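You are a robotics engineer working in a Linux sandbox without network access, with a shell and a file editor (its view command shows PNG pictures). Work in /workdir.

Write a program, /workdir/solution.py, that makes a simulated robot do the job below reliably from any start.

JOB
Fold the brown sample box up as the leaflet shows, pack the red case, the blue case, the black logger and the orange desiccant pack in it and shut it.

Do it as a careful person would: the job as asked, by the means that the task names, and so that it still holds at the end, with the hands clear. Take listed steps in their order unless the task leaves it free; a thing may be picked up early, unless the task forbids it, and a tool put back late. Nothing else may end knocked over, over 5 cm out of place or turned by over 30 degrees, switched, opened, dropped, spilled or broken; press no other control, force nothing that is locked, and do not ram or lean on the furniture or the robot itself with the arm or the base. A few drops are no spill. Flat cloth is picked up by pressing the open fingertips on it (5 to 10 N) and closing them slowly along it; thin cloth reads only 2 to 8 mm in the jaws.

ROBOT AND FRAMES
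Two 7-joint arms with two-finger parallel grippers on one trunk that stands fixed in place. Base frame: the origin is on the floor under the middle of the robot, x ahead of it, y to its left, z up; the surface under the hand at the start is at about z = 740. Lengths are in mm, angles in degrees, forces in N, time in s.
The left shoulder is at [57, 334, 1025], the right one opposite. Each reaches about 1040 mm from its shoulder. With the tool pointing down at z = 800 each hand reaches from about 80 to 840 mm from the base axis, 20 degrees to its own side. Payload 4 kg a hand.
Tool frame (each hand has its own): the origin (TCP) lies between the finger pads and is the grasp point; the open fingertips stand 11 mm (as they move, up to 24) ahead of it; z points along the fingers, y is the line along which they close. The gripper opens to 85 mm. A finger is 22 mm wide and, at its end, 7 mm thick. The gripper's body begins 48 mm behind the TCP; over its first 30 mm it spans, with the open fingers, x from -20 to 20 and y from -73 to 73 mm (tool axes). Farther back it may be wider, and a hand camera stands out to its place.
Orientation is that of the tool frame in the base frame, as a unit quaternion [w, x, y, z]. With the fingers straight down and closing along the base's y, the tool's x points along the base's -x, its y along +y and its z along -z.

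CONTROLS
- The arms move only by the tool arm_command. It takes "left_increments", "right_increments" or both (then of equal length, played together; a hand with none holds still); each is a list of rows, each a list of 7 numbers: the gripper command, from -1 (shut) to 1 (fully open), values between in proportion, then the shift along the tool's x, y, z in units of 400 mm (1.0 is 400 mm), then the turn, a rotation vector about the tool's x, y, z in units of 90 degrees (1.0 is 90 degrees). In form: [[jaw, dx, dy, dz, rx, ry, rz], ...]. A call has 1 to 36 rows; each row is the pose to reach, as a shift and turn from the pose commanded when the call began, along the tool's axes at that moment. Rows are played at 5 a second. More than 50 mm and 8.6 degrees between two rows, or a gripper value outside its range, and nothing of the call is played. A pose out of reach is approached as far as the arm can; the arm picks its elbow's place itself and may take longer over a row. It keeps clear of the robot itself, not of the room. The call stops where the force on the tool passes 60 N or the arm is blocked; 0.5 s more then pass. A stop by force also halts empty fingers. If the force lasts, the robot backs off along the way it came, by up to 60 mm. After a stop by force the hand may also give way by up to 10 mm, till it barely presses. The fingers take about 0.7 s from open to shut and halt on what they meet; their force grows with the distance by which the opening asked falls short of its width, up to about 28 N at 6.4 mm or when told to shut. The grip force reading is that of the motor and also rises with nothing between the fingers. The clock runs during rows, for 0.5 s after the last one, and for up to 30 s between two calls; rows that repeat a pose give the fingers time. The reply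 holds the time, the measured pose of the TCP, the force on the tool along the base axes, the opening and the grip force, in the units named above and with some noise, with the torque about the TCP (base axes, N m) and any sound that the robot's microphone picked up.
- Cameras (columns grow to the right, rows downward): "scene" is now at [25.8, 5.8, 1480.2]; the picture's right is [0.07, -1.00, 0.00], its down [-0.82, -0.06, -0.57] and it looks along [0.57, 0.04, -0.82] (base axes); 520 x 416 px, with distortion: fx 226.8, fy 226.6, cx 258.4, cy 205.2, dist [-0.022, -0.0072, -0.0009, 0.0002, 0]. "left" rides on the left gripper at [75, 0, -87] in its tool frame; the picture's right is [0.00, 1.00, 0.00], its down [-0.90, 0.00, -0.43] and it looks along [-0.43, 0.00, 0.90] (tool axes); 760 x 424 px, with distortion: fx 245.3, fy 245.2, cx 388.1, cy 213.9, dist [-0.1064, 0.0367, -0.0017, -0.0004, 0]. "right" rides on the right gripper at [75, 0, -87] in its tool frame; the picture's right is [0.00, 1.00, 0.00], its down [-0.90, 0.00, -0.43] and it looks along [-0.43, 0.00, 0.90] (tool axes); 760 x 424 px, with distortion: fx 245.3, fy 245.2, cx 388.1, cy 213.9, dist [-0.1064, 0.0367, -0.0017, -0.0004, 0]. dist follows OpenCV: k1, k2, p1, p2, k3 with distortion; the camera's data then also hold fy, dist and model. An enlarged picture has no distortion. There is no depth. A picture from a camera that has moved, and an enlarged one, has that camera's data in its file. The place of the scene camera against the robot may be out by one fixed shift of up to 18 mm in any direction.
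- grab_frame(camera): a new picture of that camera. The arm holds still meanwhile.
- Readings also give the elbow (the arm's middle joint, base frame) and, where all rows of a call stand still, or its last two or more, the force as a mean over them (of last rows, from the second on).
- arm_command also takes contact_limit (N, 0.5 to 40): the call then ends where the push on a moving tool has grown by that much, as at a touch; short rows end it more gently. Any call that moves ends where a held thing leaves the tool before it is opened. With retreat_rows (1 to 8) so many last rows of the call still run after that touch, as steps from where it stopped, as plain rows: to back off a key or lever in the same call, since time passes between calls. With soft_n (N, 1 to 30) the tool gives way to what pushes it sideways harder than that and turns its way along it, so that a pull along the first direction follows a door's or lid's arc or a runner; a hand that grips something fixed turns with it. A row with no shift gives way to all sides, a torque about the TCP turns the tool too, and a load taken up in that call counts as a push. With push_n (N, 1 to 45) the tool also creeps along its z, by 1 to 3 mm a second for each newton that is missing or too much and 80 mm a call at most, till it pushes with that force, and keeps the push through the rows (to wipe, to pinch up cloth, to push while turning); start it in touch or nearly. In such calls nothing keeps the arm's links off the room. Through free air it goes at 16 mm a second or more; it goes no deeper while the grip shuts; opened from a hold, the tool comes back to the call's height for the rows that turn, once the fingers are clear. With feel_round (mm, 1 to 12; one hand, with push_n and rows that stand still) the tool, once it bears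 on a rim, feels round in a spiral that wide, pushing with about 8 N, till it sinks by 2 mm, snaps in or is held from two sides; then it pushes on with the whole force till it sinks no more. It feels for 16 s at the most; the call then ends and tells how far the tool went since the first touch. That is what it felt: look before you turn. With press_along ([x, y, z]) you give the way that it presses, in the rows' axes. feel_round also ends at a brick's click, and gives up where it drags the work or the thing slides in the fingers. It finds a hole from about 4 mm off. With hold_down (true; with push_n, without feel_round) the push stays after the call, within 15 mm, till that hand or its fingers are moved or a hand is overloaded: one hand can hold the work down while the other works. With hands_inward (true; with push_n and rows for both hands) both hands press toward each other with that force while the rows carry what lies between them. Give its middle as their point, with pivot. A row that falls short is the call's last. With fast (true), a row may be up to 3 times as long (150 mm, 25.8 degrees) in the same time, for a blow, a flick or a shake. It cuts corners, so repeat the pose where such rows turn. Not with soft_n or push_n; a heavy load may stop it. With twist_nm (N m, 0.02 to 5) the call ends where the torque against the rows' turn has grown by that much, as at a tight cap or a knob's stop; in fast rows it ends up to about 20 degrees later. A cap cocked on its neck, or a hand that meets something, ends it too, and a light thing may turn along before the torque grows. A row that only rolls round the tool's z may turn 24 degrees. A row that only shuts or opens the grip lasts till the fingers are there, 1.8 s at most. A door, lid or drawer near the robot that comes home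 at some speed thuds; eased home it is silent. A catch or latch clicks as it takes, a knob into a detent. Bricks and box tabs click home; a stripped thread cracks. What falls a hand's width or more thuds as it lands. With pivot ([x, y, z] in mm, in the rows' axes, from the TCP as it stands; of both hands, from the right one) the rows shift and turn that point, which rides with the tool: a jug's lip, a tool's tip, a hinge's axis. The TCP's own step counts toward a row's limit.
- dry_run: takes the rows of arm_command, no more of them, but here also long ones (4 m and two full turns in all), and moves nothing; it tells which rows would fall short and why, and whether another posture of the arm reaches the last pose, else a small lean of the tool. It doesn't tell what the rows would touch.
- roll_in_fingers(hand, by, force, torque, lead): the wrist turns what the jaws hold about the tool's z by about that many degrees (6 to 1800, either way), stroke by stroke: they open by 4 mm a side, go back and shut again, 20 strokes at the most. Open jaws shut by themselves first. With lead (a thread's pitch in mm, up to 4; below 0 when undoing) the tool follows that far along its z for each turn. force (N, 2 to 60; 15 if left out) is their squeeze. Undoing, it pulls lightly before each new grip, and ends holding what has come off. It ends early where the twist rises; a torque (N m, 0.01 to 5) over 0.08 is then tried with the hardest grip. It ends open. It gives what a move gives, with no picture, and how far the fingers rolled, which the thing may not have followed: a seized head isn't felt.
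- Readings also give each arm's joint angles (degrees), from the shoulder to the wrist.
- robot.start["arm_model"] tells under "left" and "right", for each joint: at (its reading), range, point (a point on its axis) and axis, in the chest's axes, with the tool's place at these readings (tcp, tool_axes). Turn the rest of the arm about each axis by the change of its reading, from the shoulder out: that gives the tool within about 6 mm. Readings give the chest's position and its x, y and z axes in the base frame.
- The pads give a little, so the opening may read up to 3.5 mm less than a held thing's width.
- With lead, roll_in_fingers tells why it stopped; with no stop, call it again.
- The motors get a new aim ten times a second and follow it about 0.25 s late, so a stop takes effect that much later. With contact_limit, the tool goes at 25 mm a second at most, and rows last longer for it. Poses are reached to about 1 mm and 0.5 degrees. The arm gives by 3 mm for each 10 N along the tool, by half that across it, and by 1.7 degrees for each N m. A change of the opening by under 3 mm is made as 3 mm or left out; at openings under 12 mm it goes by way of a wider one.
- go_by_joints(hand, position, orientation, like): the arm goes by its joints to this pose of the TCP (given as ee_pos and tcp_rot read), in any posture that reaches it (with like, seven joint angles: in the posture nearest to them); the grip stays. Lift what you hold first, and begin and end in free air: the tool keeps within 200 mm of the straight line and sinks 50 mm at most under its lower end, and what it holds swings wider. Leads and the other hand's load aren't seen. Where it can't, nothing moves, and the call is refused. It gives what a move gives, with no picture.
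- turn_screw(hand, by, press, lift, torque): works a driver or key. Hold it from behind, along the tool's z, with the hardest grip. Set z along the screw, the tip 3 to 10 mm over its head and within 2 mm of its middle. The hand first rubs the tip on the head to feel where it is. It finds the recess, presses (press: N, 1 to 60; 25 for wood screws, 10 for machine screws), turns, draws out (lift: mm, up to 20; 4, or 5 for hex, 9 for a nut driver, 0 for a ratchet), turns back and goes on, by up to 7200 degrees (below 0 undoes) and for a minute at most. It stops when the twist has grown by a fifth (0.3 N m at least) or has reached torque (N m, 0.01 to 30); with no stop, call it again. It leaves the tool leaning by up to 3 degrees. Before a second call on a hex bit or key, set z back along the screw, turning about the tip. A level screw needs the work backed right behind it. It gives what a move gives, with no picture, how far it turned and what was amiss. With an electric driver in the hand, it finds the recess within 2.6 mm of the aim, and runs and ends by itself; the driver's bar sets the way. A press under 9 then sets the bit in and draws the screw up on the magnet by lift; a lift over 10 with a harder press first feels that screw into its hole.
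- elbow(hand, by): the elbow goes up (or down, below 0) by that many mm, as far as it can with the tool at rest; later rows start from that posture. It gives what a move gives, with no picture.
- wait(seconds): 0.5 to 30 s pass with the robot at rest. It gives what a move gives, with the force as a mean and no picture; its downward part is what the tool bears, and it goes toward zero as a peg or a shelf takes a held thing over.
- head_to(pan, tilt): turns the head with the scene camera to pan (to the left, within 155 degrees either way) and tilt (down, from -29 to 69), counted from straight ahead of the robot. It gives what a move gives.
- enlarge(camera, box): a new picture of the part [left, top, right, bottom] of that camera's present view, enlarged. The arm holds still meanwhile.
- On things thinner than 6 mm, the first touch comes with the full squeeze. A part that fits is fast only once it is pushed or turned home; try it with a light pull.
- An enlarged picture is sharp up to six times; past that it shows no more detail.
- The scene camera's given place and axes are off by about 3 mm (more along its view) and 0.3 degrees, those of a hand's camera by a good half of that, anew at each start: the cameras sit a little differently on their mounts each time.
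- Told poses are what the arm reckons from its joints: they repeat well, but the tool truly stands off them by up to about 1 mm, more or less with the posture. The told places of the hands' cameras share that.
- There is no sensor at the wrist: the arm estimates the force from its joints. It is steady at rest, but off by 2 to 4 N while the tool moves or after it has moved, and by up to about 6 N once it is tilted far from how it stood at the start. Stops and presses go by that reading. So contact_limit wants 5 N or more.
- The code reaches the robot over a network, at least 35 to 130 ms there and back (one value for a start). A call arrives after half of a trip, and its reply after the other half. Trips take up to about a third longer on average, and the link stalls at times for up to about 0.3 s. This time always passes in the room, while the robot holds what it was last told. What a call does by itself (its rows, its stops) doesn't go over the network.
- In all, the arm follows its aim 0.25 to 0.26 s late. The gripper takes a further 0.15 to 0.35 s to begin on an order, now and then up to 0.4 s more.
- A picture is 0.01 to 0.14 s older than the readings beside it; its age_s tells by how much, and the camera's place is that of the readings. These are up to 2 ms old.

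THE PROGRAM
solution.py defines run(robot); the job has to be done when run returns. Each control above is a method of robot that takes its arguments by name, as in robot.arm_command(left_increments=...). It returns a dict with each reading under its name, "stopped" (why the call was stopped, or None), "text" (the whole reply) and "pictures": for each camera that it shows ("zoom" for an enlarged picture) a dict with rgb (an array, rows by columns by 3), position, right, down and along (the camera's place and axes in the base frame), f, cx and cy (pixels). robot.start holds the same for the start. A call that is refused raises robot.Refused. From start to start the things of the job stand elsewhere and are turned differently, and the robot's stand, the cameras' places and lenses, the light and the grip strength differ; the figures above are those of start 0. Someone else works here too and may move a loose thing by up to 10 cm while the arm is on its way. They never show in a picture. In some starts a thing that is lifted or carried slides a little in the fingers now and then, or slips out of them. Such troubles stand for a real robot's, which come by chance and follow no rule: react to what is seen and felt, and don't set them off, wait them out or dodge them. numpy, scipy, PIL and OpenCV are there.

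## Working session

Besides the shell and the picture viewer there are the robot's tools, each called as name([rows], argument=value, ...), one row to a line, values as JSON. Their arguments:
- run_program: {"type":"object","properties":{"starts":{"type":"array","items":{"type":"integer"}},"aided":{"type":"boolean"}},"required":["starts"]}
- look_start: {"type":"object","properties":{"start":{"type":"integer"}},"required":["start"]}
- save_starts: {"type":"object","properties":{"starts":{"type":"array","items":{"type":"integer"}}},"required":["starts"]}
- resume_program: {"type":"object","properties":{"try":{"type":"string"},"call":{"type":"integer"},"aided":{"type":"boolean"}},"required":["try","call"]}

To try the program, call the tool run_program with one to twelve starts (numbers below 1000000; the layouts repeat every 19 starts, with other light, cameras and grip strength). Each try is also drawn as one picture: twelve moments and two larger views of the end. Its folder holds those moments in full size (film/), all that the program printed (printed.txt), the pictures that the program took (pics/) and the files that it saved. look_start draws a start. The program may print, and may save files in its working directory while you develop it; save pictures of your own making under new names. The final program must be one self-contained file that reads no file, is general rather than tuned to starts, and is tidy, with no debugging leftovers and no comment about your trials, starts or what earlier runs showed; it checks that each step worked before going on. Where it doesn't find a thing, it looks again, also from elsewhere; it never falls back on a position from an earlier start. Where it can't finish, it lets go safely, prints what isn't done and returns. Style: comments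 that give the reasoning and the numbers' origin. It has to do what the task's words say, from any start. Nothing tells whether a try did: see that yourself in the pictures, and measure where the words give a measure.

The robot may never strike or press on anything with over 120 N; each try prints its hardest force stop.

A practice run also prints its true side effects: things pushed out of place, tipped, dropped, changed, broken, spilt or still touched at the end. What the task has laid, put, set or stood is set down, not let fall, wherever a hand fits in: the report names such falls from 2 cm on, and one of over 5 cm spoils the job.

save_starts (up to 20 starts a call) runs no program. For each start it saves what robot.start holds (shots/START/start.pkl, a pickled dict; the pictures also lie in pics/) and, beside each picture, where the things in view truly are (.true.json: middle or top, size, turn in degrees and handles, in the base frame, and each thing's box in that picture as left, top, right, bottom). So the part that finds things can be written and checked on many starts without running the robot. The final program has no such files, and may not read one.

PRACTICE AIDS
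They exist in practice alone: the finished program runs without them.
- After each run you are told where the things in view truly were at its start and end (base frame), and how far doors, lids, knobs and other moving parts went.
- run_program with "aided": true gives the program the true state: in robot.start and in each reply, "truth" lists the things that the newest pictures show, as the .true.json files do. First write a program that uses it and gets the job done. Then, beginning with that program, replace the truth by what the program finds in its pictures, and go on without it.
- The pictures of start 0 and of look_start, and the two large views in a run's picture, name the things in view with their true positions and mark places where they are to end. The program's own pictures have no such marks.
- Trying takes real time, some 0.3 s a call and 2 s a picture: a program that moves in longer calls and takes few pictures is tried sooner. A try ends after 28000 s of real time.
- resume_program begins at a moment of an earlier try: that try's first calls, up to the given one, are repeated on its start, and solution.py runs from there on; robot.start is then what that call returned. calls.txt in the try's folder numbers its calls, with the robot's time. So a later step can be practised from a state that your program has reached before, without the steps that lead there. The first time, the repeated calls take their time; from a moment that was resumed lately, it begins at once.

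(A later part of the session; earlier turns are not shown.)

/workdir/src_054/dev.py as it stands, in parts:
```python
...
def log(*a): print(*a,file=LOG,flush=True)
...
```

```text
truly, parts that move: brown sample box left side turns from 90 (shut) to 0 (open) degrees: 0 at the start, 0 to 146.6 on the way, 87.4 at the end; brown sample box front wall turns from 90 (shut) to 0 (open) degrees: -0 at the start, -0.2 to 90.6 on the way, 52.2 at the end; brown sample box back wall turns from 90 (shut) to 0 (open) degrees: -0 at the start, -1.2 to 1.2 on the way, 0 at the end; brown sample box wall top turns from 90 (shut) to 0 (open) degrees: -0 at the start, -3.3 to 70.2 on the way, 40 at the end; brown sample box left front ear turns from 90 (shut) to 0 (open) degrees: -0 at the start, -27.9 to 144.3 on the way, 85.6 at the end; brown sample box right side turns from 90 (shut) to 0 (open) degrees: 0 at the start, 0 to 152 on the way, 88.3 at the end; brown sample box left back ear turns from 90 (shut) to 0 (open) degrees: 0 at the start, -27.9 to 146.8 on the way, 86.4 at the end; brown sample box inner wall turns from 90 (shut) to 0 (open) degrees: -0 at the start, -0 to 124.8 on the way, 71.7 at the end
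Could not roll the inner wall in and lock it: folding the front wall did not work.
Could not roll the inner wall in and lock it: folding the front wall did not work.
FAILED 10 roll the inner wall in and lock it gave up 482

start 194: the program ran to its end; ended at 922 s after 486 calls; force stops 0; side effects: none; picture: runs/057_start194/film.png
truly, at the start (base frame, mm): brown sample box middle [470.0, -160.0, 741.0], turned -156.0 degrees; red case middle [733.0, 135.0, 755.0], turned 82.0 degrees; brown sample box inside top [470.0, -162.0, 743.0], turned -156.0 degrees; blue case middle [662.0, 148.0, 755.0], turned 75.0 degrees; black logger middle [592.0, 162.0, 754.0], turned 81.0 degrees; orange desiccant pack middle [521.0, 176.0, 755.0], turned 77.0 degrees; manifold y valve middle [632.0, 429.0, 785.0], turned 90.0 degrees; goods board middle [627.0, 155.0, 743.0], turned 79.0 degrees; brown sample box front wall middle [427.0, -64.0, 741.0], turned to -0.0 degrees (shut 90.0, open 0.0); brown sample box right side middle [364.0, -207.0, 741.0], turned to 0.0 degrees (shut 90.0, open 0.0); brown sample box wall top middle [416.0, -39.0, 741.0], turned to -0.0 degrees (shut 90.0, open 0.0); brown sample box right front ear middle [321.0, -109.0, 741.0], turned to -0.0 degrees (shut 90.0, open 0.0); brown sample box inner wall middle [405.0, -14.0, 741.0], turned to 0.0 degrees (shut 90.0, open 0.0); brown sample box back wall middle [513.0, -257.0, 741.0], turned to -0.0 degrees (shut 90.0, open 0.0); brown sample box left side middle [575.0, -113.0, 741.0], turned to 0.0 degrees (shut 90.0, open 0.0); manifold y valve middle [632.0, 501.0, 785.0], turned 90.0 degrees
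truly, at the end (base frame, mm): brown sample box middle [427.0, -111.0, 741.0], turned 179.0 degrees; red case middle [467.0, -87.0, 752.0], turned -2.0 degrees; brown sample box inside top [427.0, -112.0, 743.0], turned 179.0 degrees; blue case middle [465.0, -148.0, 752.0], turned -1.0 degrees; black logger middle [388.0, -84.0, 751.0], turned -1.0 degrees; orange desiccant pack middle [387.0, -143.0, 752.0], turned -2.0 degrees; brown sample box lid flap middle [425.0, -200.0, 940.0], turned to 60.2 degrees (shut 90.0, open 0.0); brown sample box lid middle [425.0, -221.0, 855.0], turned to 42.3 degrees (shut 90.0, open 0.0); brown sample box left lid wing middle [510.0, -204.0, 857.0], turned to 95.5 degrees (shut 90.0, open 0.0); brown sample box wall top middle [429.0, -32.0, 790.0], turned to 78.6 degrees (shut 90.0, open 0.0); brown sample box right lid wing middle [340.0, -200.0, 857.0], turned to 95.7 degrees (shut 90.0, open 0.0); brown sample box front wall middle [429.0, -29.0, 766.0], turned to 89.5 degrees (shut 90.0, open 0.0); brown sample box inner wall middle [429.0, -36.0, 767.0], turned to 100.4 degrees (shut 90.0, open 0.0); brown sample box right front ear middle [366.0, -31.0, 766.0], turned to 89.6 degrees (shut 90.0, open 0.0); brown sample box back wall middle [425.0, -208.0, 760.0], turned to 49.7 degrees (shut 90.0, open 0.0); brown sample box left back ear middle [490.0, -192.0, 766.0], turned to 85.8 degrees (shut 90.0, open 0.0)
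truly, parts that move: brown sample box front wall turns from 90 (shut) to 0 (open) degrees: -0 at the start, -0.2 to 90.7 on the way, 89.5 at the end; brown sample box right side turns from 90 (shut) to 0 (open) degrees: 0 at the start, 0 to 152.6 on the way, 88.7 at the end; brown sample box wall top turns from 90 (shut) to 0 (open) degrees: -0 at the start, -3.3 to 80.8 on the way, 78.6 at the end; brown sample box right front ear turns from 90 (shut) to 0 (open) degrees: -0 at the start, -51.5 to 143.9 on the way, 89.6 at the end; brown sample box inner wall turns from 90 (shut) to 0 (open) degrees: 0 at the start, 0 to 124.7 on the way, 100.4 at the end; brown sample box back wall turns from 90 (shut) to 0 (open) degrees: -0 at the start, -1 to 90.5 on the way, 49.7 at the end; brown sample box left side turns from 90 (shut) to 0 (open) degrees: 0 at the start, 0 to 146.6 on the way, 88.7 at the end; brown sample box left front ear turns from 90 (shut) to 0 (open) degrees: -0 at the start, -27.9 to 146.3 on the way, 89.6 at the end
finished 486

start 192: the program ran to its end; ended at 1019 s after 590 calls; force stops 1, the hardest at 60 N; side effects: none; picture: runs/057_start192/film.png
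truly, at the start (base frame, mm): brown sample box middle [461.0, -155.0, 741.0], turned 148.0 degrees; red case middle [422.0, 135.0, 755.0], turned -79.0 degrees; brown sample box inside top [460.0, -156.0, 743.0], turned 148.0 degrees; blue case middle [494.0, 145.0, 755.0], turned -86.0 degrees; black logger middle [565.0, 155.0, 754.0], turned -80.0 degrees; orange desiccant pack middle [636.0, 165.0, 755.0], turned -84.0 degrees; brown sample box left side middle [559.0, -216.0, 741.0], turned to 0.0 degrees (shut 90.0, open 0.0); brown sample box front wall middle [517.0, -65.0, 741.0], turned to -0.0 degrees (shut 90.0, open 0.0); brown sample box left front ear middle [616.0, -125.0, 741.0], turned to -0.0 degrees (shut 90.0, open 0.0); brown sample box back wall middle [405.0, -244.0, 741.0], turned to -0.0 degrees (shut 90.0, open 0.0); brown sample box left back ear middle [503.0, -305.0, 741.0], turned to 0.0 degrees (shut 90.0, open 0.0); brown sample box wall top middle [532.0, -42.0, 741.0], turned to -0.0 degrees (shut 90.0, open 0.0); brown sample box inner wall middle [546.0, -19.0, 741.0], turned to -0.0 degrees (shut 90.0, open 0.0); goods board middle [529.0, 150.0, 743.0], turned -82.0 degrees; brown sample box right side middle [363.0, -93.0, 741.0], turned to 0.0 degrees (shut 90.0, open 0.0); leaflet middle [785.0, -160.0, 873.0], turned -94.0 degrees
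truly, at the end (base frame, mm): brown sample box middle [436.0, -119.0, 741.0], turned 179.0 degrees; goods board middle [529.0, 150.0, 743.0], turned -82.0 degrees; brown sample box wall top middle [438.0, -41.0, 790.0], turned to 90.3 degrees (shut 90.0, open 0.0); brown sample box front wall middle [438.0, -37.0, 766.0], turned to 89.4 degrees (shut 90.0, open 0.0); brown sample box back wall middle [435.0, -202.0, 766.0], turned to 87.4 degrees (shut 90.0, open 0.0); brown sample box inner wall middle [438.0, -44.0, 766.0], turned to 88.9 degrees (shut 90.0, open 0.0); brown sample box lid flap middle [438.0, -49.0, 769.0], turned to 86.7 degrees (shut 90.0, open 0.0); brown sample box right front ear middle [375.0, -39.0, 766.0], turned to 89.6 degrees (shut 90.0, open 0.0); brown sample box right back ear middle [370.0, -196.0, 766.0], turned to 89.4 degrees (shut 90.0, open 0.0); brown sample box lid middle [436.0, -126.0, 789.0], turned to 92.9 degrees (shut 90.0, open 0.0); brown sample box left lid wing middle [522.0, -125.0, 771.0], turned to 93.1 degrees (shut 90.0, open 0.0); brown sample box right lid wing middle [351.0, -121.0, 771.0], turned to 94.2 degrees (shut 90.0, open 0.0); brown sample box right side middle [345.0, -117.0, 766.0], turned to 89.3 degrees (shut 90.0, open 0.0); brown sample box left side middle [528.0, -121.0, 766.0], turned to 89.3 degrees (shut 90.0, open 0.0); manifold y valve middle [582.0, 429.0, 785.0], turned 90.0 degrees; manifold y valve middle [682.0, 429.0, 785.0], turned 90.0 degrees
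truly, parts that move: brown sample box left side turns from 90 (shut) to 0 (open) degrees: 0 at the start, 0 to 145.1 on the way, 89.3 at the end; brown sample box front wall turns from 90 (shut) to 0 (open) degrees: -0 at the start, -0.2 to 90.5 on the way, 89.4 at the end; brown sample box left front ear turns from 90 (shut) to 0 (open) degrees: -0 at the start, -24.9 to 147.2 on the way, 89.6 at the end; brown sample box back wall turns from 90 (shut) to 0 (open) degrees: -0 at the start, -1.4 to 90.5 on the way, 87.4 at the end; brown sample box left back ear turns from 90 (shut) to 0 (open) degrees: 0 at the start, -24.9 to 146.6 on the way, 89.4 at the end; brown sample box wall top turns from 90 (shut) to 0 (open) degrees: -0 at the start, -1.7 to 91.9 on the way, 90.3 at the end; brown sample box inner wall turns from 90 (shut) to 0 (open) degrees: -0 at the start, -0 to 125.3 on the way, 88.9 at the end; brown sample box right side turns from 90 (shut) to 0 (open) degrees: 0 at the start, 0 to 157.7 on the way, 89.3 at the end
folding the near side: the left hand was stopped: stopped in row 13 (right hand): the force on the tool passed its limit at 60 N (the readings are from after the stop); the commanded pose is now the measured one
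packing the blue case: the blue case slipped out of the fingers
packing the blue case: the blue case slipped out of the fingers
packing the orange pack: the fingers landed on something by the orange pack
finished 590

start 193: the program ran to its end; ended at 939 s after 512 calls; force stops 0; side effects: none; picture: runs/057_start193/film.png
truly, at the start (base frame, mm): brown sample box middle [432.0, -142.0, 741.0], turned -156.0 degrees; red case middle [633.0, 176.0, 755.0], turned 100.0 degrees; brown sample box inside top [433.0, -144.0, 743.0], turned -156.0 degrees; blue case middle [562.0, 167.0, 755.0], turned 93.0 degrees; black logger middle [490.0, 157.0, 754.0], turned 99.0 degrees; orange desiccant pack middle [419.0, 148.0, 755.0], turned 95.0 degrees; brown sample box left side middle [538.0, -94.0, 741.0], turned to 0.0 degrees (shut 90.0, open 0.0); brown sample box left back ear middle [581.0, -190.0, 741.0], turned to 0.0 degrees (shut 90.0, open 0.0); brown sample box back wall middle [476.0, -238.0, 741.0], turned to -0.0 degrees (shut 90.0, open 0.0); leaflet middle [741.0, -207.0, 873.0], turned -86.0 degrees; brown sample box left front ear middle [493.0, 3.0, 741.0], turned to -0.0 degrees (shut 90.0, open 0.0); goods board middle [526.0, 162.0, 743.0], turned 97.0 degrees; manifold y valve middle [582.0, 429.0, 785.0], turned 90.0 degrees; brown sample box front wall middle [389.0, -46.0, 741.0], turned to -0.0 degrees (shut 90.0, open 0.0); brown sample box left lid wing middle [615.0, -289.0, 741.0], turned to 0.0 degrees (shut 90.0, open 0.0); brown sample box lid middle [518.0, -330.0, 741.0], turned to 0.0 degrees (shut 90.0, open 0.0)
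truly, at the end (base frame, mm): brown sample box middle [426.0, -106.0, 741.0], turned 178.0 degrees; brown sample box wall top middle [429.0, -27.0, 790.0], turned to 89.5 degrees (shut 90.0, open 0.0); goods board middle [526.0, 162.0, 743.0], turned 97.0 degrees; brown sample box front wall middle [429.0, -24.0, 766.0], turned to 89.4 degrees (shut 90.0, open 0.0); brown sample box back wall middle [424.0, -188.0, 766.0], turned to 87.4 degrees (shut 90.0, open 0.0); brown sample box inner wall middle [428.0, -31.0, 766.0], turned to 89.6 degrees (shut 90.0, open 0.0); brown sample box lid flap middle [428.0, -35.0, 767.0], turned to 86.2 degrees (shut 90.0, open 0.0); brown sample box right front ear middle [366.0, -25.0, 766.0], turned to 89.6 degrees (shut 90.0, open 0.0); brown sample box right back ear middle [360.0, -182.0, 766.0], turned to 89.4 degrees (shut 90.0, open 0.0); brown sample box lid middle [426.0, -113.0, 788.0], turned to 93.4 degrees (shut 90.0, open 0.0); brown sample box left lid wing middle [512.0, -112.0, 770.0], turned to 92.9 degrees (shut 90.0, open 0.0); brown sample box right lid wing middle [340.0, -107.0, 770.0], turned to 91.8 degrees (shut 90.0, open 0.0); brown sample box right side middle [335.0, -103.0, 766.0], turned to 89.4 degrees (shut 90.0, open 0.0); brown sample box left side middle [518.0, -108.0, 766.0], turned to 89.4 degrees (shut 90.0, open 0.0); manifold y valve middle [582.0, 429.0, 785.0], turned 90.0 degrees; leaflet middle [741.0, -207.0, 873.0], turned -86.0 degrees
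truly, parts that move: brown sample box left side turns from 90 (shut) to 0 (open) degrees: 0 at the start, 0 to 147.8 on the way, 89.4 at the end; brown sample box left back ear turns from 90 (shut) to 0 (open) degrees: 0 at the start, -32.3 to 144.1 on the way, 89.4 at the end; brown sample box back wall turns from 90 (shut) to 0 (open) degrees: -0 at the start, -1.1 to 90.5 on the way, 87.4 at the end; brown sample box left front ear turns from 90 (shut) to 0 (open) degrees: -0 at the start, -32.4 to 146.2 on the way, 89.6 at the end; brown sample box front wall turns from 90 (shut) to 0 (open) degrees: -0 at the start, -0.2 to 90.6 on the way, 89.4 at the end; brown sample box left lid wing turns from 90 (shut) to 0 (open) degrees: 0 at the start, 0 to 161.4 on the way, 92.9 at the end; brown sample box lid turns from 90 (shut) to 0 (open) degrees: 0 at the start, -0.2 to 93.4 on the way, 93.4 at the end; brown sample box wall top turns from 90 (shut) to 0 (open) degrees: -0 at the start, -3.2 to 91.5 on the way, 89.5 at the end
finished 512

start 190: the program ran to its end; ended at 977 s after 554 calls; force stops 0; side effects: none; picture: runs/057_start190/film.png
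truly, at the start (base frame, mm): brown sample box middle [483.0, -78.0, 741.0], turned 161.0 degrees; red case middle [706.0, 182.0, 755.0], turned 55.0 degrees; brown sample box inside top [482.0, -80.0, 743.0], turned 161.0 degrees; blue case middle [649.0, 226.0, 755.0], turned 48.0 degrees; black logger middle [592.0, 270.0, 754.0], turned 54.0 degrees; orange desiccant pack middle [536.0, 314.0, 755.0], turned 50.0 degrees; goods board middle [621.0, 248.0, 743.0], turned 52.0 degrees; manifold y valve middle [632.0, 479.0, 785.0], turned 90.0 degrees; leaflet middle [735.0, -175.0, 873.0], turned -96.0 degrees; brown sample box left side middle [592.0, -116.0, 741.0], turned to 0.0 degrees (shut 90.0, open 0.0); brown sample box left back ear middle [557.0, -215.0, 741.0], turned to 0.0 degrees (shut 90.0, open 0.0); brown sample box back wall middle [448.0, -178.0, 741.0], turned to -0.0 degrees (shut 90.0, open 0.0); brown sample box front wall middle [518.0, 22.0, 741.0], turned to -0.0 degrees (shut 90.0, open 0.0); brown sample box left front ear middle [627.0, -14.0, 741.0], turned to -0.0 degrees (shut 90.0, open 0.0); manifold y valve middle [732.0, 479.0, 785.0], turned 90.0 degrees; brown sample box wall top middle [527.0, 48.0, 741.0], turned to -0.0 degrees (shut 90.0, open 0.0)
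truly, at the end (base frame, mm): brown sample box middle [424.0, -127.0, 741.0], turned -179.0 degrees; brown sample box wall top middle [423.0, -48.0, 789.0], turned to 91.6 degrees (shut 90.0, open 0.0); brown sample box front wall middle [423.0, -45.0, 766.0], turned to 89.4 degrees (shut 90.0, open 0.0); brown sample box back wall middle [425.0, -209.0, 766.0], turned to 87.4 degrees (shut 90.0, open 0.0); brown sample box inner wall middle [423.0, -52.0, 766.0], turned to 87.6 degrees (shut 90.0, open 0.0); brown sample box lid flap middle [423.0, -56.0, 769.0], turned to 86.7 degrees (shut 90.0, open 0.0); brown sample box right front ear middle [361.0, -49.0, 766.0], turned to 89.6 degrees (shut 90.0, open 0.0); brown sample box right back ear middle [360.0, -206.0, 766.0], turned to 89.4 degrees (shut 90.0, open 0.0); brown sample box lid middle [424.0, -134.0, 789.0], turned to 92.9 degrees (shut 90.0, open 0.0); brown sample box left lid wing middle [510.0, -130.0, 771.0], turned to 93.7 degrees (shut 90.0, open 0.0); brown sample box right lid wing middle [338.0, -131.0, 771.0], turned to 94.1 degrees (shut 90.0, open 0.0); brown sample box right side middle [332.0, -127.0, 766.0], turned to 89.4 degrees (shut 90.0, open 0.0); brown sample box left side middle [516.0, -126.0, 766.0], turned to 89.4 degrees (shut 90.0, open 0.0); goods board middle [621.0, 248.0, 743.0], turned 52.0 degrees; leaflet middle [735.0, -175.0, 873.0], turned -96.0 degrees; manifold y valve middle [632.0, 479.0, 785.0], turned 90.0 degrees
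truly, parts that move: brown sample box left side turns from 90 (shut) to 0 (open) degrees: 0 at the start, 0 to 144.6 on the way, 89.4 at the end; brown sample box left back ear turns from 90 (shut) to 0 (open) degrees: 0 at the start, -23.4 to 146.5 on the way, 89.4 at the end; brown sample box back wall turns from 90 (shut) to 0 (open) degrees: -0 at the start, -1.1 to 90.5 on the way, 87.4 at the end; brown sample box front wall turns from 90 (shut) to 0 (open) degrees: -0 at the start, -0.2 to 90.6 on the way, 89.4 at the end; brown sample box left front ear turns from 90 (shut) to 0 (open) degrees: -0 at the start, -23.5 to 145.9 on the way, 89.6 at the end; brown sample box wall top turns from 90 (shut) to 0 (open) degrees: -0 at the start, -3.2 to 93.3 on the way, 91.6 at the end; brown sample box right side turns from 90 (shut) to 0 (open) degrees: 0 at the start, 0 to 155.5 on the way, 89.4 at the end; brown sample box left lid wing turns from 90 (shut) to 0 (open) degrees: 0 at the start, 0 to 158.8 on the way, 93.7 at the end
finished 554

start 206: the program ran to its end; ended at 869 s after 508 calls; force stops 0; side effects: none; picture: runs/057_start206/film.png
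truly, at the start (base frame, mm): brown sample box middle [501.0, -171.0, 741.0], turned 179.0 degrees; red case middle [456.0, 88.0, 755.0], turned -88.0 degrees; brown sample box inside top [501.0, -173.0, 743.0], turned 179.0 degrees; blue case middle [528.0, 87.0, 755.0], turned -95.0 degrees; black logger middle [600.0, 86.0, 754.0], turned -89.0 degrees; orange desiccant pack middle [672.0, 84.0, 755.0], turned -93.0 degrees; goods board middle [564.0, 86.0, 743.0], turned -91.0 degrees; brown sample box back wall middle [499.0, -277.0, 741.0], turned to -0.0 degrees (shut 90.0, open 0.0); manifold y valve middle [632.0, 379.0, 785.0], turned 90.0 degrees; brown sample box left side middle [617.0, -174.0, 741.0], turned to 0.0 degrees (shut 90.0, open 0.0); brown sample box front wall middle [503.0, -66.0, 741.0], turned to -0.0 degrees (shut 90.0, open 0.0); brown sample box right side middle [385.0, -169.0, 741.0], turned to 0.0 degrees (shut 90.0, open 0.0); brown sample box left back ear middle [614.0, -279.0, 741.0], turned to 0.0 degrees (shut 90.0, open 0.0); brown sample box inner wall middle [504.0, -11.0, 741.0], turned to 0.0 degrees (shut 90.0, open 0.0); brown sample box wall top middle [504.0, -38.0, 741.0], turned to -0.0 degrees (shut 90.0, open 0.0); brown sample box right back ear middle [383.0, -274.0, 741.0], turned to 0.0 degrees (shut 90.0, open 0.0)
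truly, at the end (base frame, mm): brown sample box middle [422.0, -184.0, 741.0], turned 179.0 degrees; red case middle [456.0, 88.0, 755.0], turned -88.0 degrees; brown sample box inside top [422.0, -185.0, 743.0], turned 179.0 degrees; blue case middle [528.0, 87.0, 755.0], turned -95.0 degrees; black logger middle [600.0, 86.0, 754.0], turned -89.0 degrees; orange desiccant pack middle [672.0, 84.0, 755.0], turned -93.0 degrees; brown sample box wall top middle [423.0, -73.0, 783.0], turned to 39.7 degrees (shut 90.0, open 0.0); brown sample box lid middle [419.0, -390.0, 741.0], turned to -0.0 degrees (shut 90.0, open 0.0); brown sample box lid flap middle [418.0, -486.0, 742.0], turned to 0.0 degrees (shut 90.0, open 0.0); brown sample box inner wall middle [423.0, -96.0, 793.0], turned to 71.7 degrees (shut 90.0, open 0.0); brown sample box front wall middle [423.0, -87.0, 761.0], turned to 52.3 degrees (shut 90.0, open 0.0); brown sample box right lid wing middle [314.0, -392.0, 742.0], turned to 0.1 degrees (shut 90.0, open 0.0); brown sample box left lid wing middle [525.0, -394.0, 742.0], turned to 0.1 degrees (shut 90.0, open 0.0); brown sample box right front ear middle [360.0, -103.0, 766.0], turned to 86.2 degrees (shut 90.0, open 0.0); brown sample box left front ear middle [486.0, -104.0, 767.0], turned to 86.6 degrees (shut 90.0, open 0.0); goods board middle [564.0, 86.0, 743.0], turned -91.0 degrees
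truly, parts that move: brown sample box back wall turns from 90 (shut) to 0 (open) degrees: -0 at the start, -1.2 to 1.6 on the way, 0 at the end; brown sample box left side turns from 90 (shut) to 0 (open) degrees: 0 at the start, 0 to 147.1 on the way, 87.6 at the end; brown sample box front wall turns from 90 (shut) to 0 (open) degrees: -0 at the start, -0.2 to 90.6 on the way, 52.3 at the end; brown sample box right side turns from 90 (shut) to 0 (open) degrees: 0 at the start, 0 to 154.6 on the way, 88.3 at the end; brown sample box left back ear turns from 90 (shut) to 0 (open) degrees: 0 at the start, -29.2 to 145.9 on the way, 85.2 at the end; brown sample box inner wall turns from 90 (shut) to 0 (open) degrees: 0 at the start, 0 to 125.4 on the way, 71.7 at the end; brown sample box wall top turns from 90 (shut) to 0 (open) degrees: -0 at the start, -1.8 to 70.2 on the way, 39.7 at the end; brown sample box right back ear turns from 90 (shut) to 0 (open) degrees: 0 at the start, -58.2 to 142 on the way, 83.1 at the end
Could not roll the inner wall in and lock it: folding the front wall did not work.
Could not roll the inner wall in and lock it: folding the front wall did not work.
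FAILED 10 roll the inner wall in and lock it gave up 508

start 208: the program ran to its end; ended at 1104 s after 614 calls; force stops 0; side effects: none; picture: runs/057_start208/film.png
truly, at the start (base frame, mm): brown sample box middle [479.0, -130.0, 741.0], turned 176.0 degrees; red case middle [416.0, 157.0, 755.0], turned -92.0 degrees; brown sample box inside top [479.0, -132.0, 743.0], turned 176.0 degrees; blue case middle [487.0, 151.0, 755.0], turned -99.0 degrees; black logger middle [559.0, 144.0, 754.0], turned -93.0 degrees; orange desiccant pack middle [631.0, 138.0, 755.0], turned -97.0 degrees; brown sample box back wall middle [471.0, -236.0, 741.0], turned to -0.0 degrees (shut 90.0, open 0.0); brown sample box left back ear middle [586.0, -244.0, 741.0], turned to 0.0 degrees (shut 90.0, open 0.0); brown sample box lid middle [463.0, -336.0, 741.0], turned to 0.0 degrees (shut 90.0, open 0.0); brown sample box left side middle [594.0, -139.0, 741.0], turned to 0.0 degrees (shut 90.0, open 0.0); brown sample box right back ear middle [356.0, -226.0, 741.0], turned to 0.0 degrees (shut 90.0, open 0.0); brown sample box left lid wing middle [568.0, -347.0, 741.0], turned to 0.0 degrees (shut 90.0, open 0.0); goods board middle [523.0, 148.0, 743.0], turned -95.0 degrees; manifold y valve middle [582.0, 429.0, 785.0], turned 90.0 degrees; brown sample box right side middle [363.0, -121.0, 741.0], turned to 0.0 degrees (shut 90.0, open 0.0); brown sample box right lid wing middle [358.0, -331.0, 741.0], turned to 0.0 degrees (shut 90.0, open 0.0)
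truly, at the end (base frame, mm): brown sample box middle [437.0, -57.0, 741.0], turned 179.0 degrees; brown sample box wall top middle [438.0, 21.0, 789.0], turned to 91.8 degrees (shut 90.0, open 0.0); goods board middle [523.0, 148.0, 743.0], turned -95.0 degrees; brown sample box front wall middle [438.0, 25.0, 766.0], turned to 89.4 degrees (shut 90.0, open 0.0); brown sample box lid flap middle [438.0, 13.0, 770.0], turned to 87.0 degrees (shut 90.0, open 0.0); brown sample box inner wall middle [438.0, 17.0, 766.0], turned to 87.3 degrees (shut 90.0, open 0.0); brown sample box back wall middle [436.0, -140.0, 766.0], turned to 87.4 degrees (shut 90.0, open 0.0); brown sample box right back ear middle [371.0, -135.0, 766.0], turned to 89.4 degrees (shut 90.0, open 0.0); brown sample box lid middle [437.0, -64.0, 789.0], turned to 92.6 degrees (shut 90.0, open 0.0); brown sample box right lid wing middle [351.0, -60.0, 771.0], turned to 92.0 degrees (shut 90.0, open 0.0); brown sample box right side middle [345.0, -56.0, 766.0], turned to 89.4 degrees (shut 90.0, open 0.0); brown sample box left lid wing middle [524.0, -62.0, 771.0], turned to 91.3 degrees (shut 90.0, open 0.0); brown sample box left side middle [529.0, -58.0, 766.0], turned to 89.4 degrees (shut 90.0, open 0.0); manifold y valve middle [582.0, 429.0, 785.0], turned 90.0 degrees; leaflet middle [774.0, -179.0, 873.0], turned -94.0 degrees; manifold y valve middle [682.0, 429.0, 785.0], turned 90.0 degrees
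truly, parts that move: brown sample box back wall turns from 90 (shut) to 0 (open) degrees: -0 at the start, -1.2 to 90.5 on the way, 87.4 at the end; brown sample box left back ear turns from 90 (shut) to 0 (open) degrees: 0 at the start, -27.9 to 147.2 on the way, 89.4 at the end; brown sample box lid turns from 90 (shut) to 0 (open) degrees: 0 at the start, -0.2 to 92.6 on the way, 92.6 at the end; brown sample box left side turns from 90 (shut) to 0 (open) degrees: 0 at the start, 0 to 146.6 on the way, 89.4 at the end; brown sample box right back ear turns from 90 (shut) to 0 (open) degrees: 0 at the start, -53.2 to 143.8 on the way, 89.4 at the end; brown sample box left lid wing turns from 90 (shut) to 0 (open) degrees: 0 at the start, 0 to 158.3 on the way, 91.3 at the end; brown sample box right side turns from 90 (shut) to 0 (open) degrees: 0 at the start, 0 to 153.1 on the way, 89.4 at the end; brown sample box right lid wing turns from 90 (shut) to 0 (open) degrees: 0 at the start, 0 to 160.1 on the way, 92 at the end
folding the back wall: the jaws missed the flap
folding the back wall: the jaws missed the flap
finished 614

start 196: the program ran to its end; ended at 920 s after 505 calls; force stops 0; side effects: none; picture: runs/057_start196/film.png
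truly, at the start (base frame, mm): brown sample box middle [362.0, -241.0, 741.0], turned -164.0 degrees; red case middle [687.0, 35.0, 755.0], turned 85.0 degrees; brown sample box inside top [363.0, -243.0, 743.0], turned -164.0 degrees; blue case middle [616.0, 44.0, 755.0], turned 78.0 degrees; black logger middle [544.0, 54.0, 754.0], turned 84.0 degrees; orange desiccant pack middle [473.0, 63.0, 755.0], turned 80.0 degrees; manifold y valve middle [532.0, 329.0, 785.0], turned 90.0 degrees; manifold y valve middle [632.0, 329.0, 785.0], turned 90.0 degrees; leaflet middle [655.0, -294.0, 873.0], turned -89.0 degrees; goods board middle [580.0, 49.0, 743.0], turned 82.0 degrees; manifold y valve middle [532.0, 401.0, 785.0], turned 90.0 degrees; manifold y valve middle [632.0, 401.0, 785.0], turned 90.0 degrees; valve board middle [585.0, 365.0, 751.0], turned -90.0 degrees; brown sample box left back ear middle [503.0, -309.0, 741.0], turned to 0.0 degrees (shut 90.0, open 0.0); brown sample box left lid wing middle [522.0, -412.0, 741.0], turned to 0.0 degrees (shut 90.0, open 0.0); brown sample box back wall middle [392.0, -342.0, 741.0], turned to -0.0 degrees (shut 90.0, open 0.0)
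truly, at the end (base frame, mm): brown sample box middle [370.0, -161.0, 741.0], turned 179.0 degrees; brown sample box wall top middle [371.0, -83.0, 790.0], turned to 89.5 degrees (shut 90.0, open 0.0); brown sample box front wall middle [371.0, -79.0, 766.0], turned to 89.4 degrees (shut 90.0, open 0.0); brown sample box back wall middle [369.0, -244.0, 766.0], turned to 87.4 degrees (shut 90.0, open 0.0); brown sample box inner wall middle [371.0, -86.0, 766.0], turned to 89.7 degrees (shut 90.0, open 0.0); brown sample box lid flap middle [371.0, -91.0, 769.0], turned to 86.6 degrees (shut 90.0, open 0.0); brown sample box right front ear middle [308.0, -82.0, 766.0], turned to 89.6 degrees (shut 90.0, open 0.0); brown sample box right back ear middle [304.0, -239.0, 766.0], turned to 89.4 degrees (shut 90.0, open 0.0); brown sample box lid middle [370.0, -168.0, 789.0], turned to 93.1 degrees (shut 90.0, open 0.0); goods board middle [580.0, 49.0, 743.0], turned 82.0 degrees; brown sample box left lid wing middle [456.0, -166.0, 770.0], turned to 94.3 degrees (shut 90.0, open 0.0); brown sample box right lid wing middle [285.0, -164.0, 770.0], turned to 94.9 degrees (shut 90.0, open 0.0); brown sample box right side middle [278.0, -160.0, 766.0], turned to 89.3 degrees (shut 90.0, open 0.0); brown sample box left side middle [462.0, -162.0, 766.0], turned to 89.3 degrees (shut 90.0, open 0.0); leaflet middle [655.0, -294.0, 873.0], turned -89.0 degrees; manifold y valve middle [532.0, 329.0, 785.0], turned 90.0 degrees
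truly, parts that move: brown sample box left back ear turns from 90 (shut) to 0 (open) degrees: 0 at the start, -27.9 to 145.7 on the way, 89.4 at the end; brown sample box left lid wing turns from 90 (shut) to 0 (open) degrees: 0 at the start, 0 to 159.9 on the way, 94.3 at the end; brown sample box back wall turns from 90 (shut) to 0 (open) degrees: -0 at the start, -1.2 to 90.5 on the way, 87.4 at the end; brown sample box lid turns from 90 (shut) to 0 (open) degrees: 0 at the start, -0.2 to 93.1 on the way, 93.1 at the end; brown sample box right lid wing turns from 90 (shut) to 0 (open) degrees: 0 at the start, 0 to 160.9 on the way, 94.9 at the end; brown sample box lid flap turns from 90 (shut) to 0 (open) degrees: 0 at the start, -4.3 to 99.6 on the way, 86.6 at the end; brown sample box right back ear turns from 90 (shut) to 0 (open) degrees: 0 at the start, -65 to 143.8 on the way, 89.4 at the end; brown sample box left front ear turns from 90 (shut) to 0 (open) degrees: -0 at the start, -27.9 to 148.3 on the way, 89.6 at the end
finished 505

start 205: the program ran to its end; ended at 677 s after 371 calls; force stops 0; side effects: none; picture: runs/057_start205/film.png
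truly, at the start (base frame, mm): brown sample box middle [358.0, -205.0, 741.0], turned 172.0 degrees; red case middle [588.0, 73.0, 755.0], turned 97.0 degrees; brown sample box inside top [358.0, -206.0, 743.0], turned 172.0 degrees; blue case middle [516.0, 68.0, 755.0], turned 90.0 degrees; black logger middle [445.0, 63.0, 754.0], turned 96.0 degrees; orange desiccant pack middle [373.0, 59.0, 755.0], turned 92.0 degrees; manifold y valve middle [532.0, 329.0, 785.0], turned 90.0 degrees; goods board middle [480.0, 66.0, 743.0], turned 94.0 degrees; manifold y valve middle [632.0, 329.0, 785.0], turned 90.0 degrees; leaflet middle [656.0, -283.0, 873.0], turned -104.0 degrees; manifold y valve middle [532.0, 401.0, 785.0], turned 90.0 degrees; brown sample box left side middle [473.0, -221.0, 741.0], turned to 0.0 degrees (shut 90.0, open 0.0); brown sample box left front ear middle [487.0, -114.0, 741.0], turned to -0.0 degrees (shut 90.0, open 0.0); valve board middle [585.0, 365.0, 751.0], turned -90.0 degrees; manifold y valve middle [632.0, 401.0, 785.0], turned 90.0 degrees; brown sample box left back ear middle [458.0, -325.0, 741.0], turned to 0.0 degrees (shut 90.0, open 0.0)
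truly, at the end (base frame, mm): brown sample box middle [344.0, -172.0, 784.0], turned -180.0 degrees; red case middle [588.0, 73.0, 755.0], turned 97.0 degrees; brown sample box inside top [344.0, -175.0, 784.0], turned -180.0 degrees; blue case middle [516.0, 68.0, 755.0], turned 90.0 degrees; black logger middle [445.0, 64.0, 754.0], turned 96.0 degrees; orange desiccant pack middle [373.0, 60.0, 755.0], turned 92.0 degrees; brown sample box wall top middle [343.0, -130.0, 866.0], turned to 92.7 degrees (shut 90.0, open 0.0); brown sample box front wall middle [343.0, -115.0, 847.0], turned to 89.4 degrees (shut 90.0, open 0.0); brown sample box inner wall middle [343.0, -121.0, 844.0], turned to 86.4 degrees (shut 90.0, open 0.0); brown sample box left side middle [436.0, -184.0, 805.0], turned to 89.5 degrees (shut 90.0, open 0.0); brown sample box right side middle [252.0, -186.0, 805.0], turned to 89.5 degrees (shut 90.0, open 0.0); brown sample box left back ear middle [409.0, -253.0, 763.0], turned to 85.9 degrees (shut 90.0, open 0.0); brown sample box right back ear middle [280.0, -255.0, 762.0], turned to 84.3 degrees (shut 90.0, open 0.0); brown sample box back wall middle [344.0, -266.0, 742.0], turned to 31.6 degrees (shut 90.0, open 0.0); brown sample box lid flap middle [346.0, -454.0, 758.0], turned to 57.2 degrees (shut 90.0, open 0.0); brown sample box left lid wing middle [430.0, -369.0, 760.0], turned to 96.5 degrees (shut 90.0, open 0.0)
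truly, parts that move: brown sample box left side turns from 90 (shut) to 0 (open) degrees: 0 at the start, 0 to 147.8 on the way, 89.5 at the end; brown sample box left front ear turns from 90 (shut) to 0 (open) degrees: -0 at the start, -32.4 to 147.3 on the way, 89.6 at the end; brown sample box left back ear turns from 90 (shut) to 0 (open) degrees: 0 at the start, -32.3 to 146.1 on the way, 85.9 at the end; brown sample box front wall turns from 90 (shut) to 0 (open) degrees: -0 at the start, -0.2 to 90.6 on the way, 89.4 at the end; brown sample box wall top turns from 90 (shut) to 0 (open) degrees: -0 at the start, -3.2 to 94.4 on the way, 92.7 at the end; brown sample box lid flap turns from 90 (shut) to 0 (open) degrees: 0 at the start, -2 to 99.5 on the way, 57.2 at the end; brown sample box lid turns from 90 (shut) to 0 (open) degrees: 0 at the start, -0.4 to 12.3 on the way, -0.2 at the end; brown sample box left lid wing turns from 90 (shut) to 0 (open) degrees: 0 at the start, 0 to 162.2 on the way, 96.5 at the end
Could not let the lid up: the box cannot be made out.
Could not let the lid up: the left hand was stopped: out of reach.
FAILED 16 let the lid up gave up 371

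start 191: the program ran to its end; ended at 962 s after 532 calls; force stops 0; side effects: none; picture: runs/057_start191/film.png
truly, at the start (base frame, mm): brown sample box middle [504.0, -158.0, 741.0], turned -179.0 degrees; red case middle [476.0, 166.0, 755.0], turned -88.0 degrees; brown sample box inside top [504.0, -159.0, 743.0], turned -179.0 degrees; blue case middle [548.0, 165.0, 755.0], turned -95.0 degrees; black logger middle [620.0, 164.0, 754.0], turned -89.0 degrees; orange desiccant pack middle [692.0, 163.0, 755.0], turned -93.0 degrees; brown sample box back wall middle [506.0, -263.0, 741.0], turned to -0.0 degrees (shut 90.0, open 0.0); brown sample box left side middle [619.0, -155.0, 741.0], turned to 0.0 degrees (shut 90.0, open 0.0); brown sample box right side middle [388.0, -161.0, 741.0], turned to 0.0 degrees (shut 90.0, open 0.0); brown sample box left back ear middle [622.0, -260.0, 741.0], turned to 0.0 degrees (shut 90.0, open 0.0); brown sample box front wall middle [501.0, -52.0, 741.0], turned to -0.0 degrees (shut 90.0, open 0.0); brown sample box right back ear middle [391.0, -266.0, 741.0], turned to 0.0 degrees (shut 90.0, open 0.0); manifold y valve middle [632.0, 429.0, 785.0], turned 90.0 degrees; brown sample box wall top middle [500.0, -25.0, 741.0], turned to -0.0 degrees (shut 90.0, open 0.0); brown sample box lid middle [509.0, -364.0, 741.0], turned to 0.0 degrees (shut 90.0, open 0.0); leaflet middle [776.0, -190.0, 873.0], turned -101.0 degrees
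truly, at the end (base frame, mm): brown sample box middle [437.0, -121.0, 741.0], turned 179.0 degrees; brown sample box wall top middle [438.0, -42.0, 789.0], turned to 92.0 degrees (shut 90.0, open 0.0); brown sample box front wall middle [438.0, -39.0, 766.0], turned to 89.4 degrees (shut 90.0, open 0.0); brown sample box back wall middle [436.0, -204.0, 766.0], turned to 87.4 degrees (shut 90.0, open 0.0); brown sample box inner wall middle [438.0, -46.0, 766.0], turned to 87.1 degrees (shut 90.0, open 0.0); brown sample box lid flap middle [438.0, -51.0, 769.0], turned to 86.6 degrees (shut 90.0, open 0.0); brown sample box right front ear middle [375.0, -42.0, 766.0], turned to 89.6 degrees (shut 90.0, open 0.0); brown sample box right back ear middle [371.0, -199.0, 766.0], turned to 89.4 degrees (shut 90.0, open 0.0); goods board middle [584.0, 165.0, 743.0], turned -91.0 degrees; brown sample box lid middle [437.0, -128.0, 789.0], turned to 93.0 degrees (shut 90.0, open 0.0); brown sample box left lid wing middle [523.0, -126.0, 770.0], turned to 94.1 degrees (shut 90.0, open 0.0); brown sample box right lid wing middle [351.0, -124.0, 770.0], turned to 94.3 degrees (shut 90.0, open 0.0); brown sample box right side middle [345.0, -120.0, 766.0], turned to 89.5 degrees (shut 90.0, open 0.0); brown sample box left side middle [529.0, -122.0, 766.0], turned to 89.4 degrees (shut 90.0, open 0.0); manifold y valve middle [632.0, 429.0, 785.0], turned 90.0 degrees; leaflet middle [776.0, -190.0, 873.0], turned -101.0 degrees
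truly, parts that move: brown sample box back wall turns from 90 (shut) to 0 (open) degrees: -0 at the start, -1.4 to 90.5 on the way, 87.4 at the end; brown sample box left side turns from 90 (shut) to 0 (open) degrees: 0 at the start, 0 to 146.5 on the way, 89.4 at the end; brown sample box right side turns from 90 (shut) to 0 (open) degrees: 0 at the start, 0 to 153.9 on the way, 89.5 at the end; brown sample box left back ear turns from 90 (shut) to 0 (open) degrees: 0 at the start, -27.9 to 146.1 on the way, 89.4 at the end; brown sample box front wall turns from 90 (shut) to 0 (open) degrees: -0 at the start, -0.2 to 90.5 on the way, 89.4 at the end; brown sample box right back ear turns from 90 (shut) to 0 (open) degrees: 0 at the start, -56.1 to 142.1 on the way, 89.4 at the end; brown sample box wall top turns from 90 (shut) to 0 (open) degrees: -0 at the start, -3.2 to 93.6 on the way, 92 at the end; brown sample box lid turns from 90 (shut) to 0 (open) degrees: 0 at the start, -0.2 to 93 on the way, 93 at the end
finished 532
```

```bash
cd /workdir; cat > st.sh <<'EOF'
#!/bin/bash
# st.sh run step [drop-regex] [lines]
r=$(ls -d runs/$1* | tail -1)
awk "/===== $2 /{p=1} /===== $(($2+1)) /{p=0} p" $r/log.txt | sed -E "s/\[ +/[/g; s/ +/ /g; s/ (${3:-fbe|ffe|nbe|nfe|fs|ns})=-?[0-9]+(\/-?[0-9]+\*?)?//g; s/<(until|attempt|run):[0-9]+//; s/ hF\[[^]]*\]//" | grep -v '^[0-9]* settle' | cut -c1-${5:-190} | sed -n "${4:-1,45}p"
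EOF
chmod +x st.sh; ./st.sh 057_start198 10 '' 1,50
```

```text
===== 10 roll the inner wall in and lock it call 187 t 364.0
188 go:790<roll_front_in:1171 L[-0.2 185.7 54. ] e[-0.3 0.2 -0.5] F[-0.2 0.9 -0.3] w46 | fw=49 iw=10
189 roll_front_in:1172 L[-0.3 111.5 80.2] e[-0.3 0.9 -0.3] F[1.4 2.1 0.3] w46 | fw=84 iw=18 wt=3
190 roll_front_in:1173 L[0.4 74.8 41.1] e[0.2 -0.9 3.4] F[-0.8 1.8 5.2] w46 | fw=91 iw=102 wt=13
191 roll_front_in:1184 L[0.1 65.1 38.2] e[0.1 0.8 1.4] F[0.2 0.8 3.4] w38 | fw=90 iw=106 wt=10
192 roll_front_in:1184 L[-0.1 65.4 33.3] e[-0.2 -1.4 3. ] F[0.4 0.2 5.5] w35 | fw=90 iw=114 wt=11
193 roll_front_in:1184 L[-0. 67.9 31.1] e[-0.1 -1.3 6.4] F[-0.2 0.1 9.1] w31 | fw=90 iw=119 wt=13
194 roll_front_in:1184 L[0. 69.8 29.4] e[-0.1 -2.5 9.3] F[-1. -0.4 13.4] w27 | fw=90 iw=121 wt=18
195 roll_front_in:1184 L[0.2 71.8 27.9] e[0. -3.9 10.6] F[0.5 -3. 15.2] w23 | fw=90 iw=122 wt=25
196 roll_front_in:1184 L[0.2 73.8 24.7] e[0.1 -3.9 9.4] F[0.1 -1.8 14.6] w18 | fw=90 iw=125 wt=34
197 press_tabs_in:1198<roll_front_in:1187 R[65.4 77.9 74.8] e[0.3 0.1 -0.1] F[0.3 -1.8 -0.6] w0 | fw=90 iw=122 wt=50
199 LOOK press_tabs_in:1200<roll_front_in:1187 0.4s at [430.2 -171.4 -0.7] ERR[0.2 0.6 0.3] n167 r0.36 fw=91/90 wt=55/51 iw=120/122
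200 press:802<press_tabs_in:1201 R[65.2 78.2 67.3] e[0.1 0.2 0.3] F[-0.7 0.8 1.2] w0 | fw=90 iw=121 wt=52
201 press:806<press_tabs_in:1201 R[65.6 79.1 54.9] e[0.6 1. 10.6] F[-3.4 0.4 20.6] w0 | fw=90 iw=109 wt=63
 ! 202 ['stopped in row 1 (left hand): the held thing left the tool; the commanded pose is now the measured one']
203 press:806<press_tabs_in:1201 R[66.2 79.8 53.8] e[1.3 1.5 19.4] F[-5.7 -4. 39.1] w0 | fw=90 iw=106 wt=70
204 press_tabs_in:1202<roll_front_in:1187 R[65.2 79.3 74.5] e[0.1 1.3 -0.5] F[0.1 1.1 -2. ] w0 | fw=90 iw=110 wt=66
205 go:784<park:797 R[65.4 79.2 109.7] e[0.3 1.2 -0.8] F[-1.8 1.3 0.3] w0 | fw=90 iw=110 wt=65
206 go:790<park:797 R[-0.3 -229.4 189.3] e[-0.3 0.6 -0.8] F[-0.2 2.6 0.4] w0 | fw=90 iw=111 wt=65
207 roll_front_in:1190 L[0.1 77.1 14.3] e[0. -0.9 -0.7] F[-0. 0.1 0.4] w85 | fw=52 iw=72 wt=37
208 go:784<park:797 L[-0.3 76.8 105.5] e[-0.4 -1.2 -0.5] F[-0.2 -0. -0.5] w85 | fw=52 iw=72 wt=37
210 go:790<park:797 L[0.4 229.1 189.6] e[0.4 -1. -0.4] F[-0.9 1.3 -0.9] w85 | fw=52 iw=72 wt=37
213 LOOK roll_front_in:1192 0.6s at [431.1 -166.5 -0.8] ERR[-0.9 0.5 0.2] n379 r0.39 fw=52/52 wt=23/37* iw=87/72*
214 go:790<hold:827 R[-0.4 -33.8 69.1] e[-0.3 1.2 -0.9] F[-1.7 2.4 1. ] w0 | fw=52 iw=72 wt=37
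217 LOOK hold:828<roll_front_in:1159 0.2s at [431.1 -166.6 -1. ] ERR[-0.9 0.4 0. ] n221 r0.33 fw=52/52 wt=23/37* iw=87/72*
218 press:802<hold:830 R[-0. -35.3 14.9] e[0. -0.4 -0.1] F[-0.6 1.4 0.5] w0 | fw=52 iw=72 wt=37
219 press:806<hold:830 R[-0.3 -35.5 8.9] e[-0.2 -0.7 12.8] F[-4.4 -0.7 33.1] w0 | fw=52 iw=72
221 LOOK hold:832<roll_front_in:1159 0.2s at [431.1 -166.7 -1. ] ERR[-0.9 0.3 0. ] n207 r0.36 fw=52/52 wt=24 iw=87/72*
223 go:790<roll_front_in:1179 L[-1.2 133. 84.2] e[-1.1 -0.8 -0.3] F[-0.6 0.6 -0.1] w38 | fw=52 iw=72 wt=37
225 roll_front_in:1180 L[0.2 64.8 41.4] e[0.3 0.3 0.6] F[-0.4 2.3 1.8] w38 | fw=89 iw=75 wt=38
226 roll_front_in:1184 L[-0.2 64.8 37.4] e[-0.1 0.4 0.6] F[0.3 1.2 2.2] w38 | fw=89 iw=79 wt=40
227 roll_front_in:1184 L[-0.3 66.8 30.9] e[-0.2 -0.1 0.6] F[-0.6 1.7 2.8] w34 | fw=89 iw=87 wt=44
228 roll_front_in:1184 L[0.1 69.5 25.9] e[0.1 0.1 1.2] F[0.1 1.4 3.6] w28 | fw=89 iw=95 wt=48
229 roll_front_in:1184 L[0. 72.4 21. ] e[0. -0.1 0.9] F[0.1 0.6 3.4] w22 | fw=89 iw=105 wt=52
230 roll_front_in:1184 L[-0.2 75.2 18.7] e[-0.3 -0.7 1.4] F[0.1 0.5 3.2] w16 | fw=90 iw=113 wt=55
231 roll_front_in:1184 L[-0.2 77.5 16.3] e[-0.3 -0.4 1. ] F[-0.1 -1. 2.8] w12 | fw=90 iw=118 wt=58
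232 press_tabs_in:1198<roll_front_in:1187 R[65.1 77.1 74.4] e[0.2 -0.8 -0.6] F[-0.7 1.1 0.2] w0 | fw=90 iw=117 wt=58
234 LOOK press_tabs_in:1200<roll_front_in:1187 0.5s at [431.7 -166. -1.2] ERR[-0.3 -0. -0.2] n172 r0.38 fw=92/90 wt=54/58 iw=120/117
235 press:802<press_tabs_in:1201 R[65.2 77.6 66.7] e[0.3 -0.3 -0.3] F[-0. 0.3 0.2] w0 | fw=90 iw=117 wt=58
236 press:806<press_tabs_in:1201 R[65.4 78.6 54.3] e[0.6 0.6 9.9] F[-2.2 -1.2 19.9] w0 | fw=90 iw=107 wt=70
237 press:806<press_tabs_in:1201 R[65.5 79.1 54. ] e[0.8 0.9 18.6] F[-5.2 -3.5 35.6] w0 | fw=90 iw=107 wt=70
238 press_tabs_in:1202<roll_front_in:1187 R[65.2 77.8 75.1] e[0.3 -0.1 0.1] F[0.1 0.7 -1.7] w0 | fw=90 iw=109 wt=67
239 go:784<park:797 R[65.3 77.6 110.9] e[0.3 -0.3 0.4] F[0.5 1.7 0. ] w0 | fw=90 iw=110 wt=67
240 go:790<park:797 R[-0.2 -230.4 189.8] e[-0.2 -0.4 -0.2] F[-0.4 2.2 0.7] w0 | fw=90 iw=110 wt=66
241 roll_front_in:1190 L[0.3 78. 14.6] e[0.3 0.1 -0.4] F[-0.5 -0. 0.6] w85 | fw=52 iw=72 wt=38
242 go:784<park:797 L[0.4 77.7 106.4] e[0.5 -0.3 0.4] F[0.1 0. 0.9] w85 | fw=52 iw=72 wt=38
244 go:790<park:797 L[1. 229.9 189.9] e[1.1 -0.2 -0.1] F[-0.3 0.8 -0.8] w85 | fw=52 iw=72 wt=38
247 LOOK roll_front_in:1192 0.7s at [432. -159.8 -1.2] ERR[-1. 0.2 -0.2] n381 r0.40 fw=53/52 wt=23/38* iw=87/72*
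248 go:790<hold:827 R[-0.3 -35.4 69.9] e[-0.3 -0.4 -0.1] F[-0.8 3. 0.5] w0 | fw=52 iw=72 wt=38
250 LOOK hold:828<roll_front_in:1159 0.2s at [432. -159.9 -1.4] ERR[-1. 0.1 -0.4] n218 r0.34 fw=52/52 wt=24/38* iw=88/72*
```

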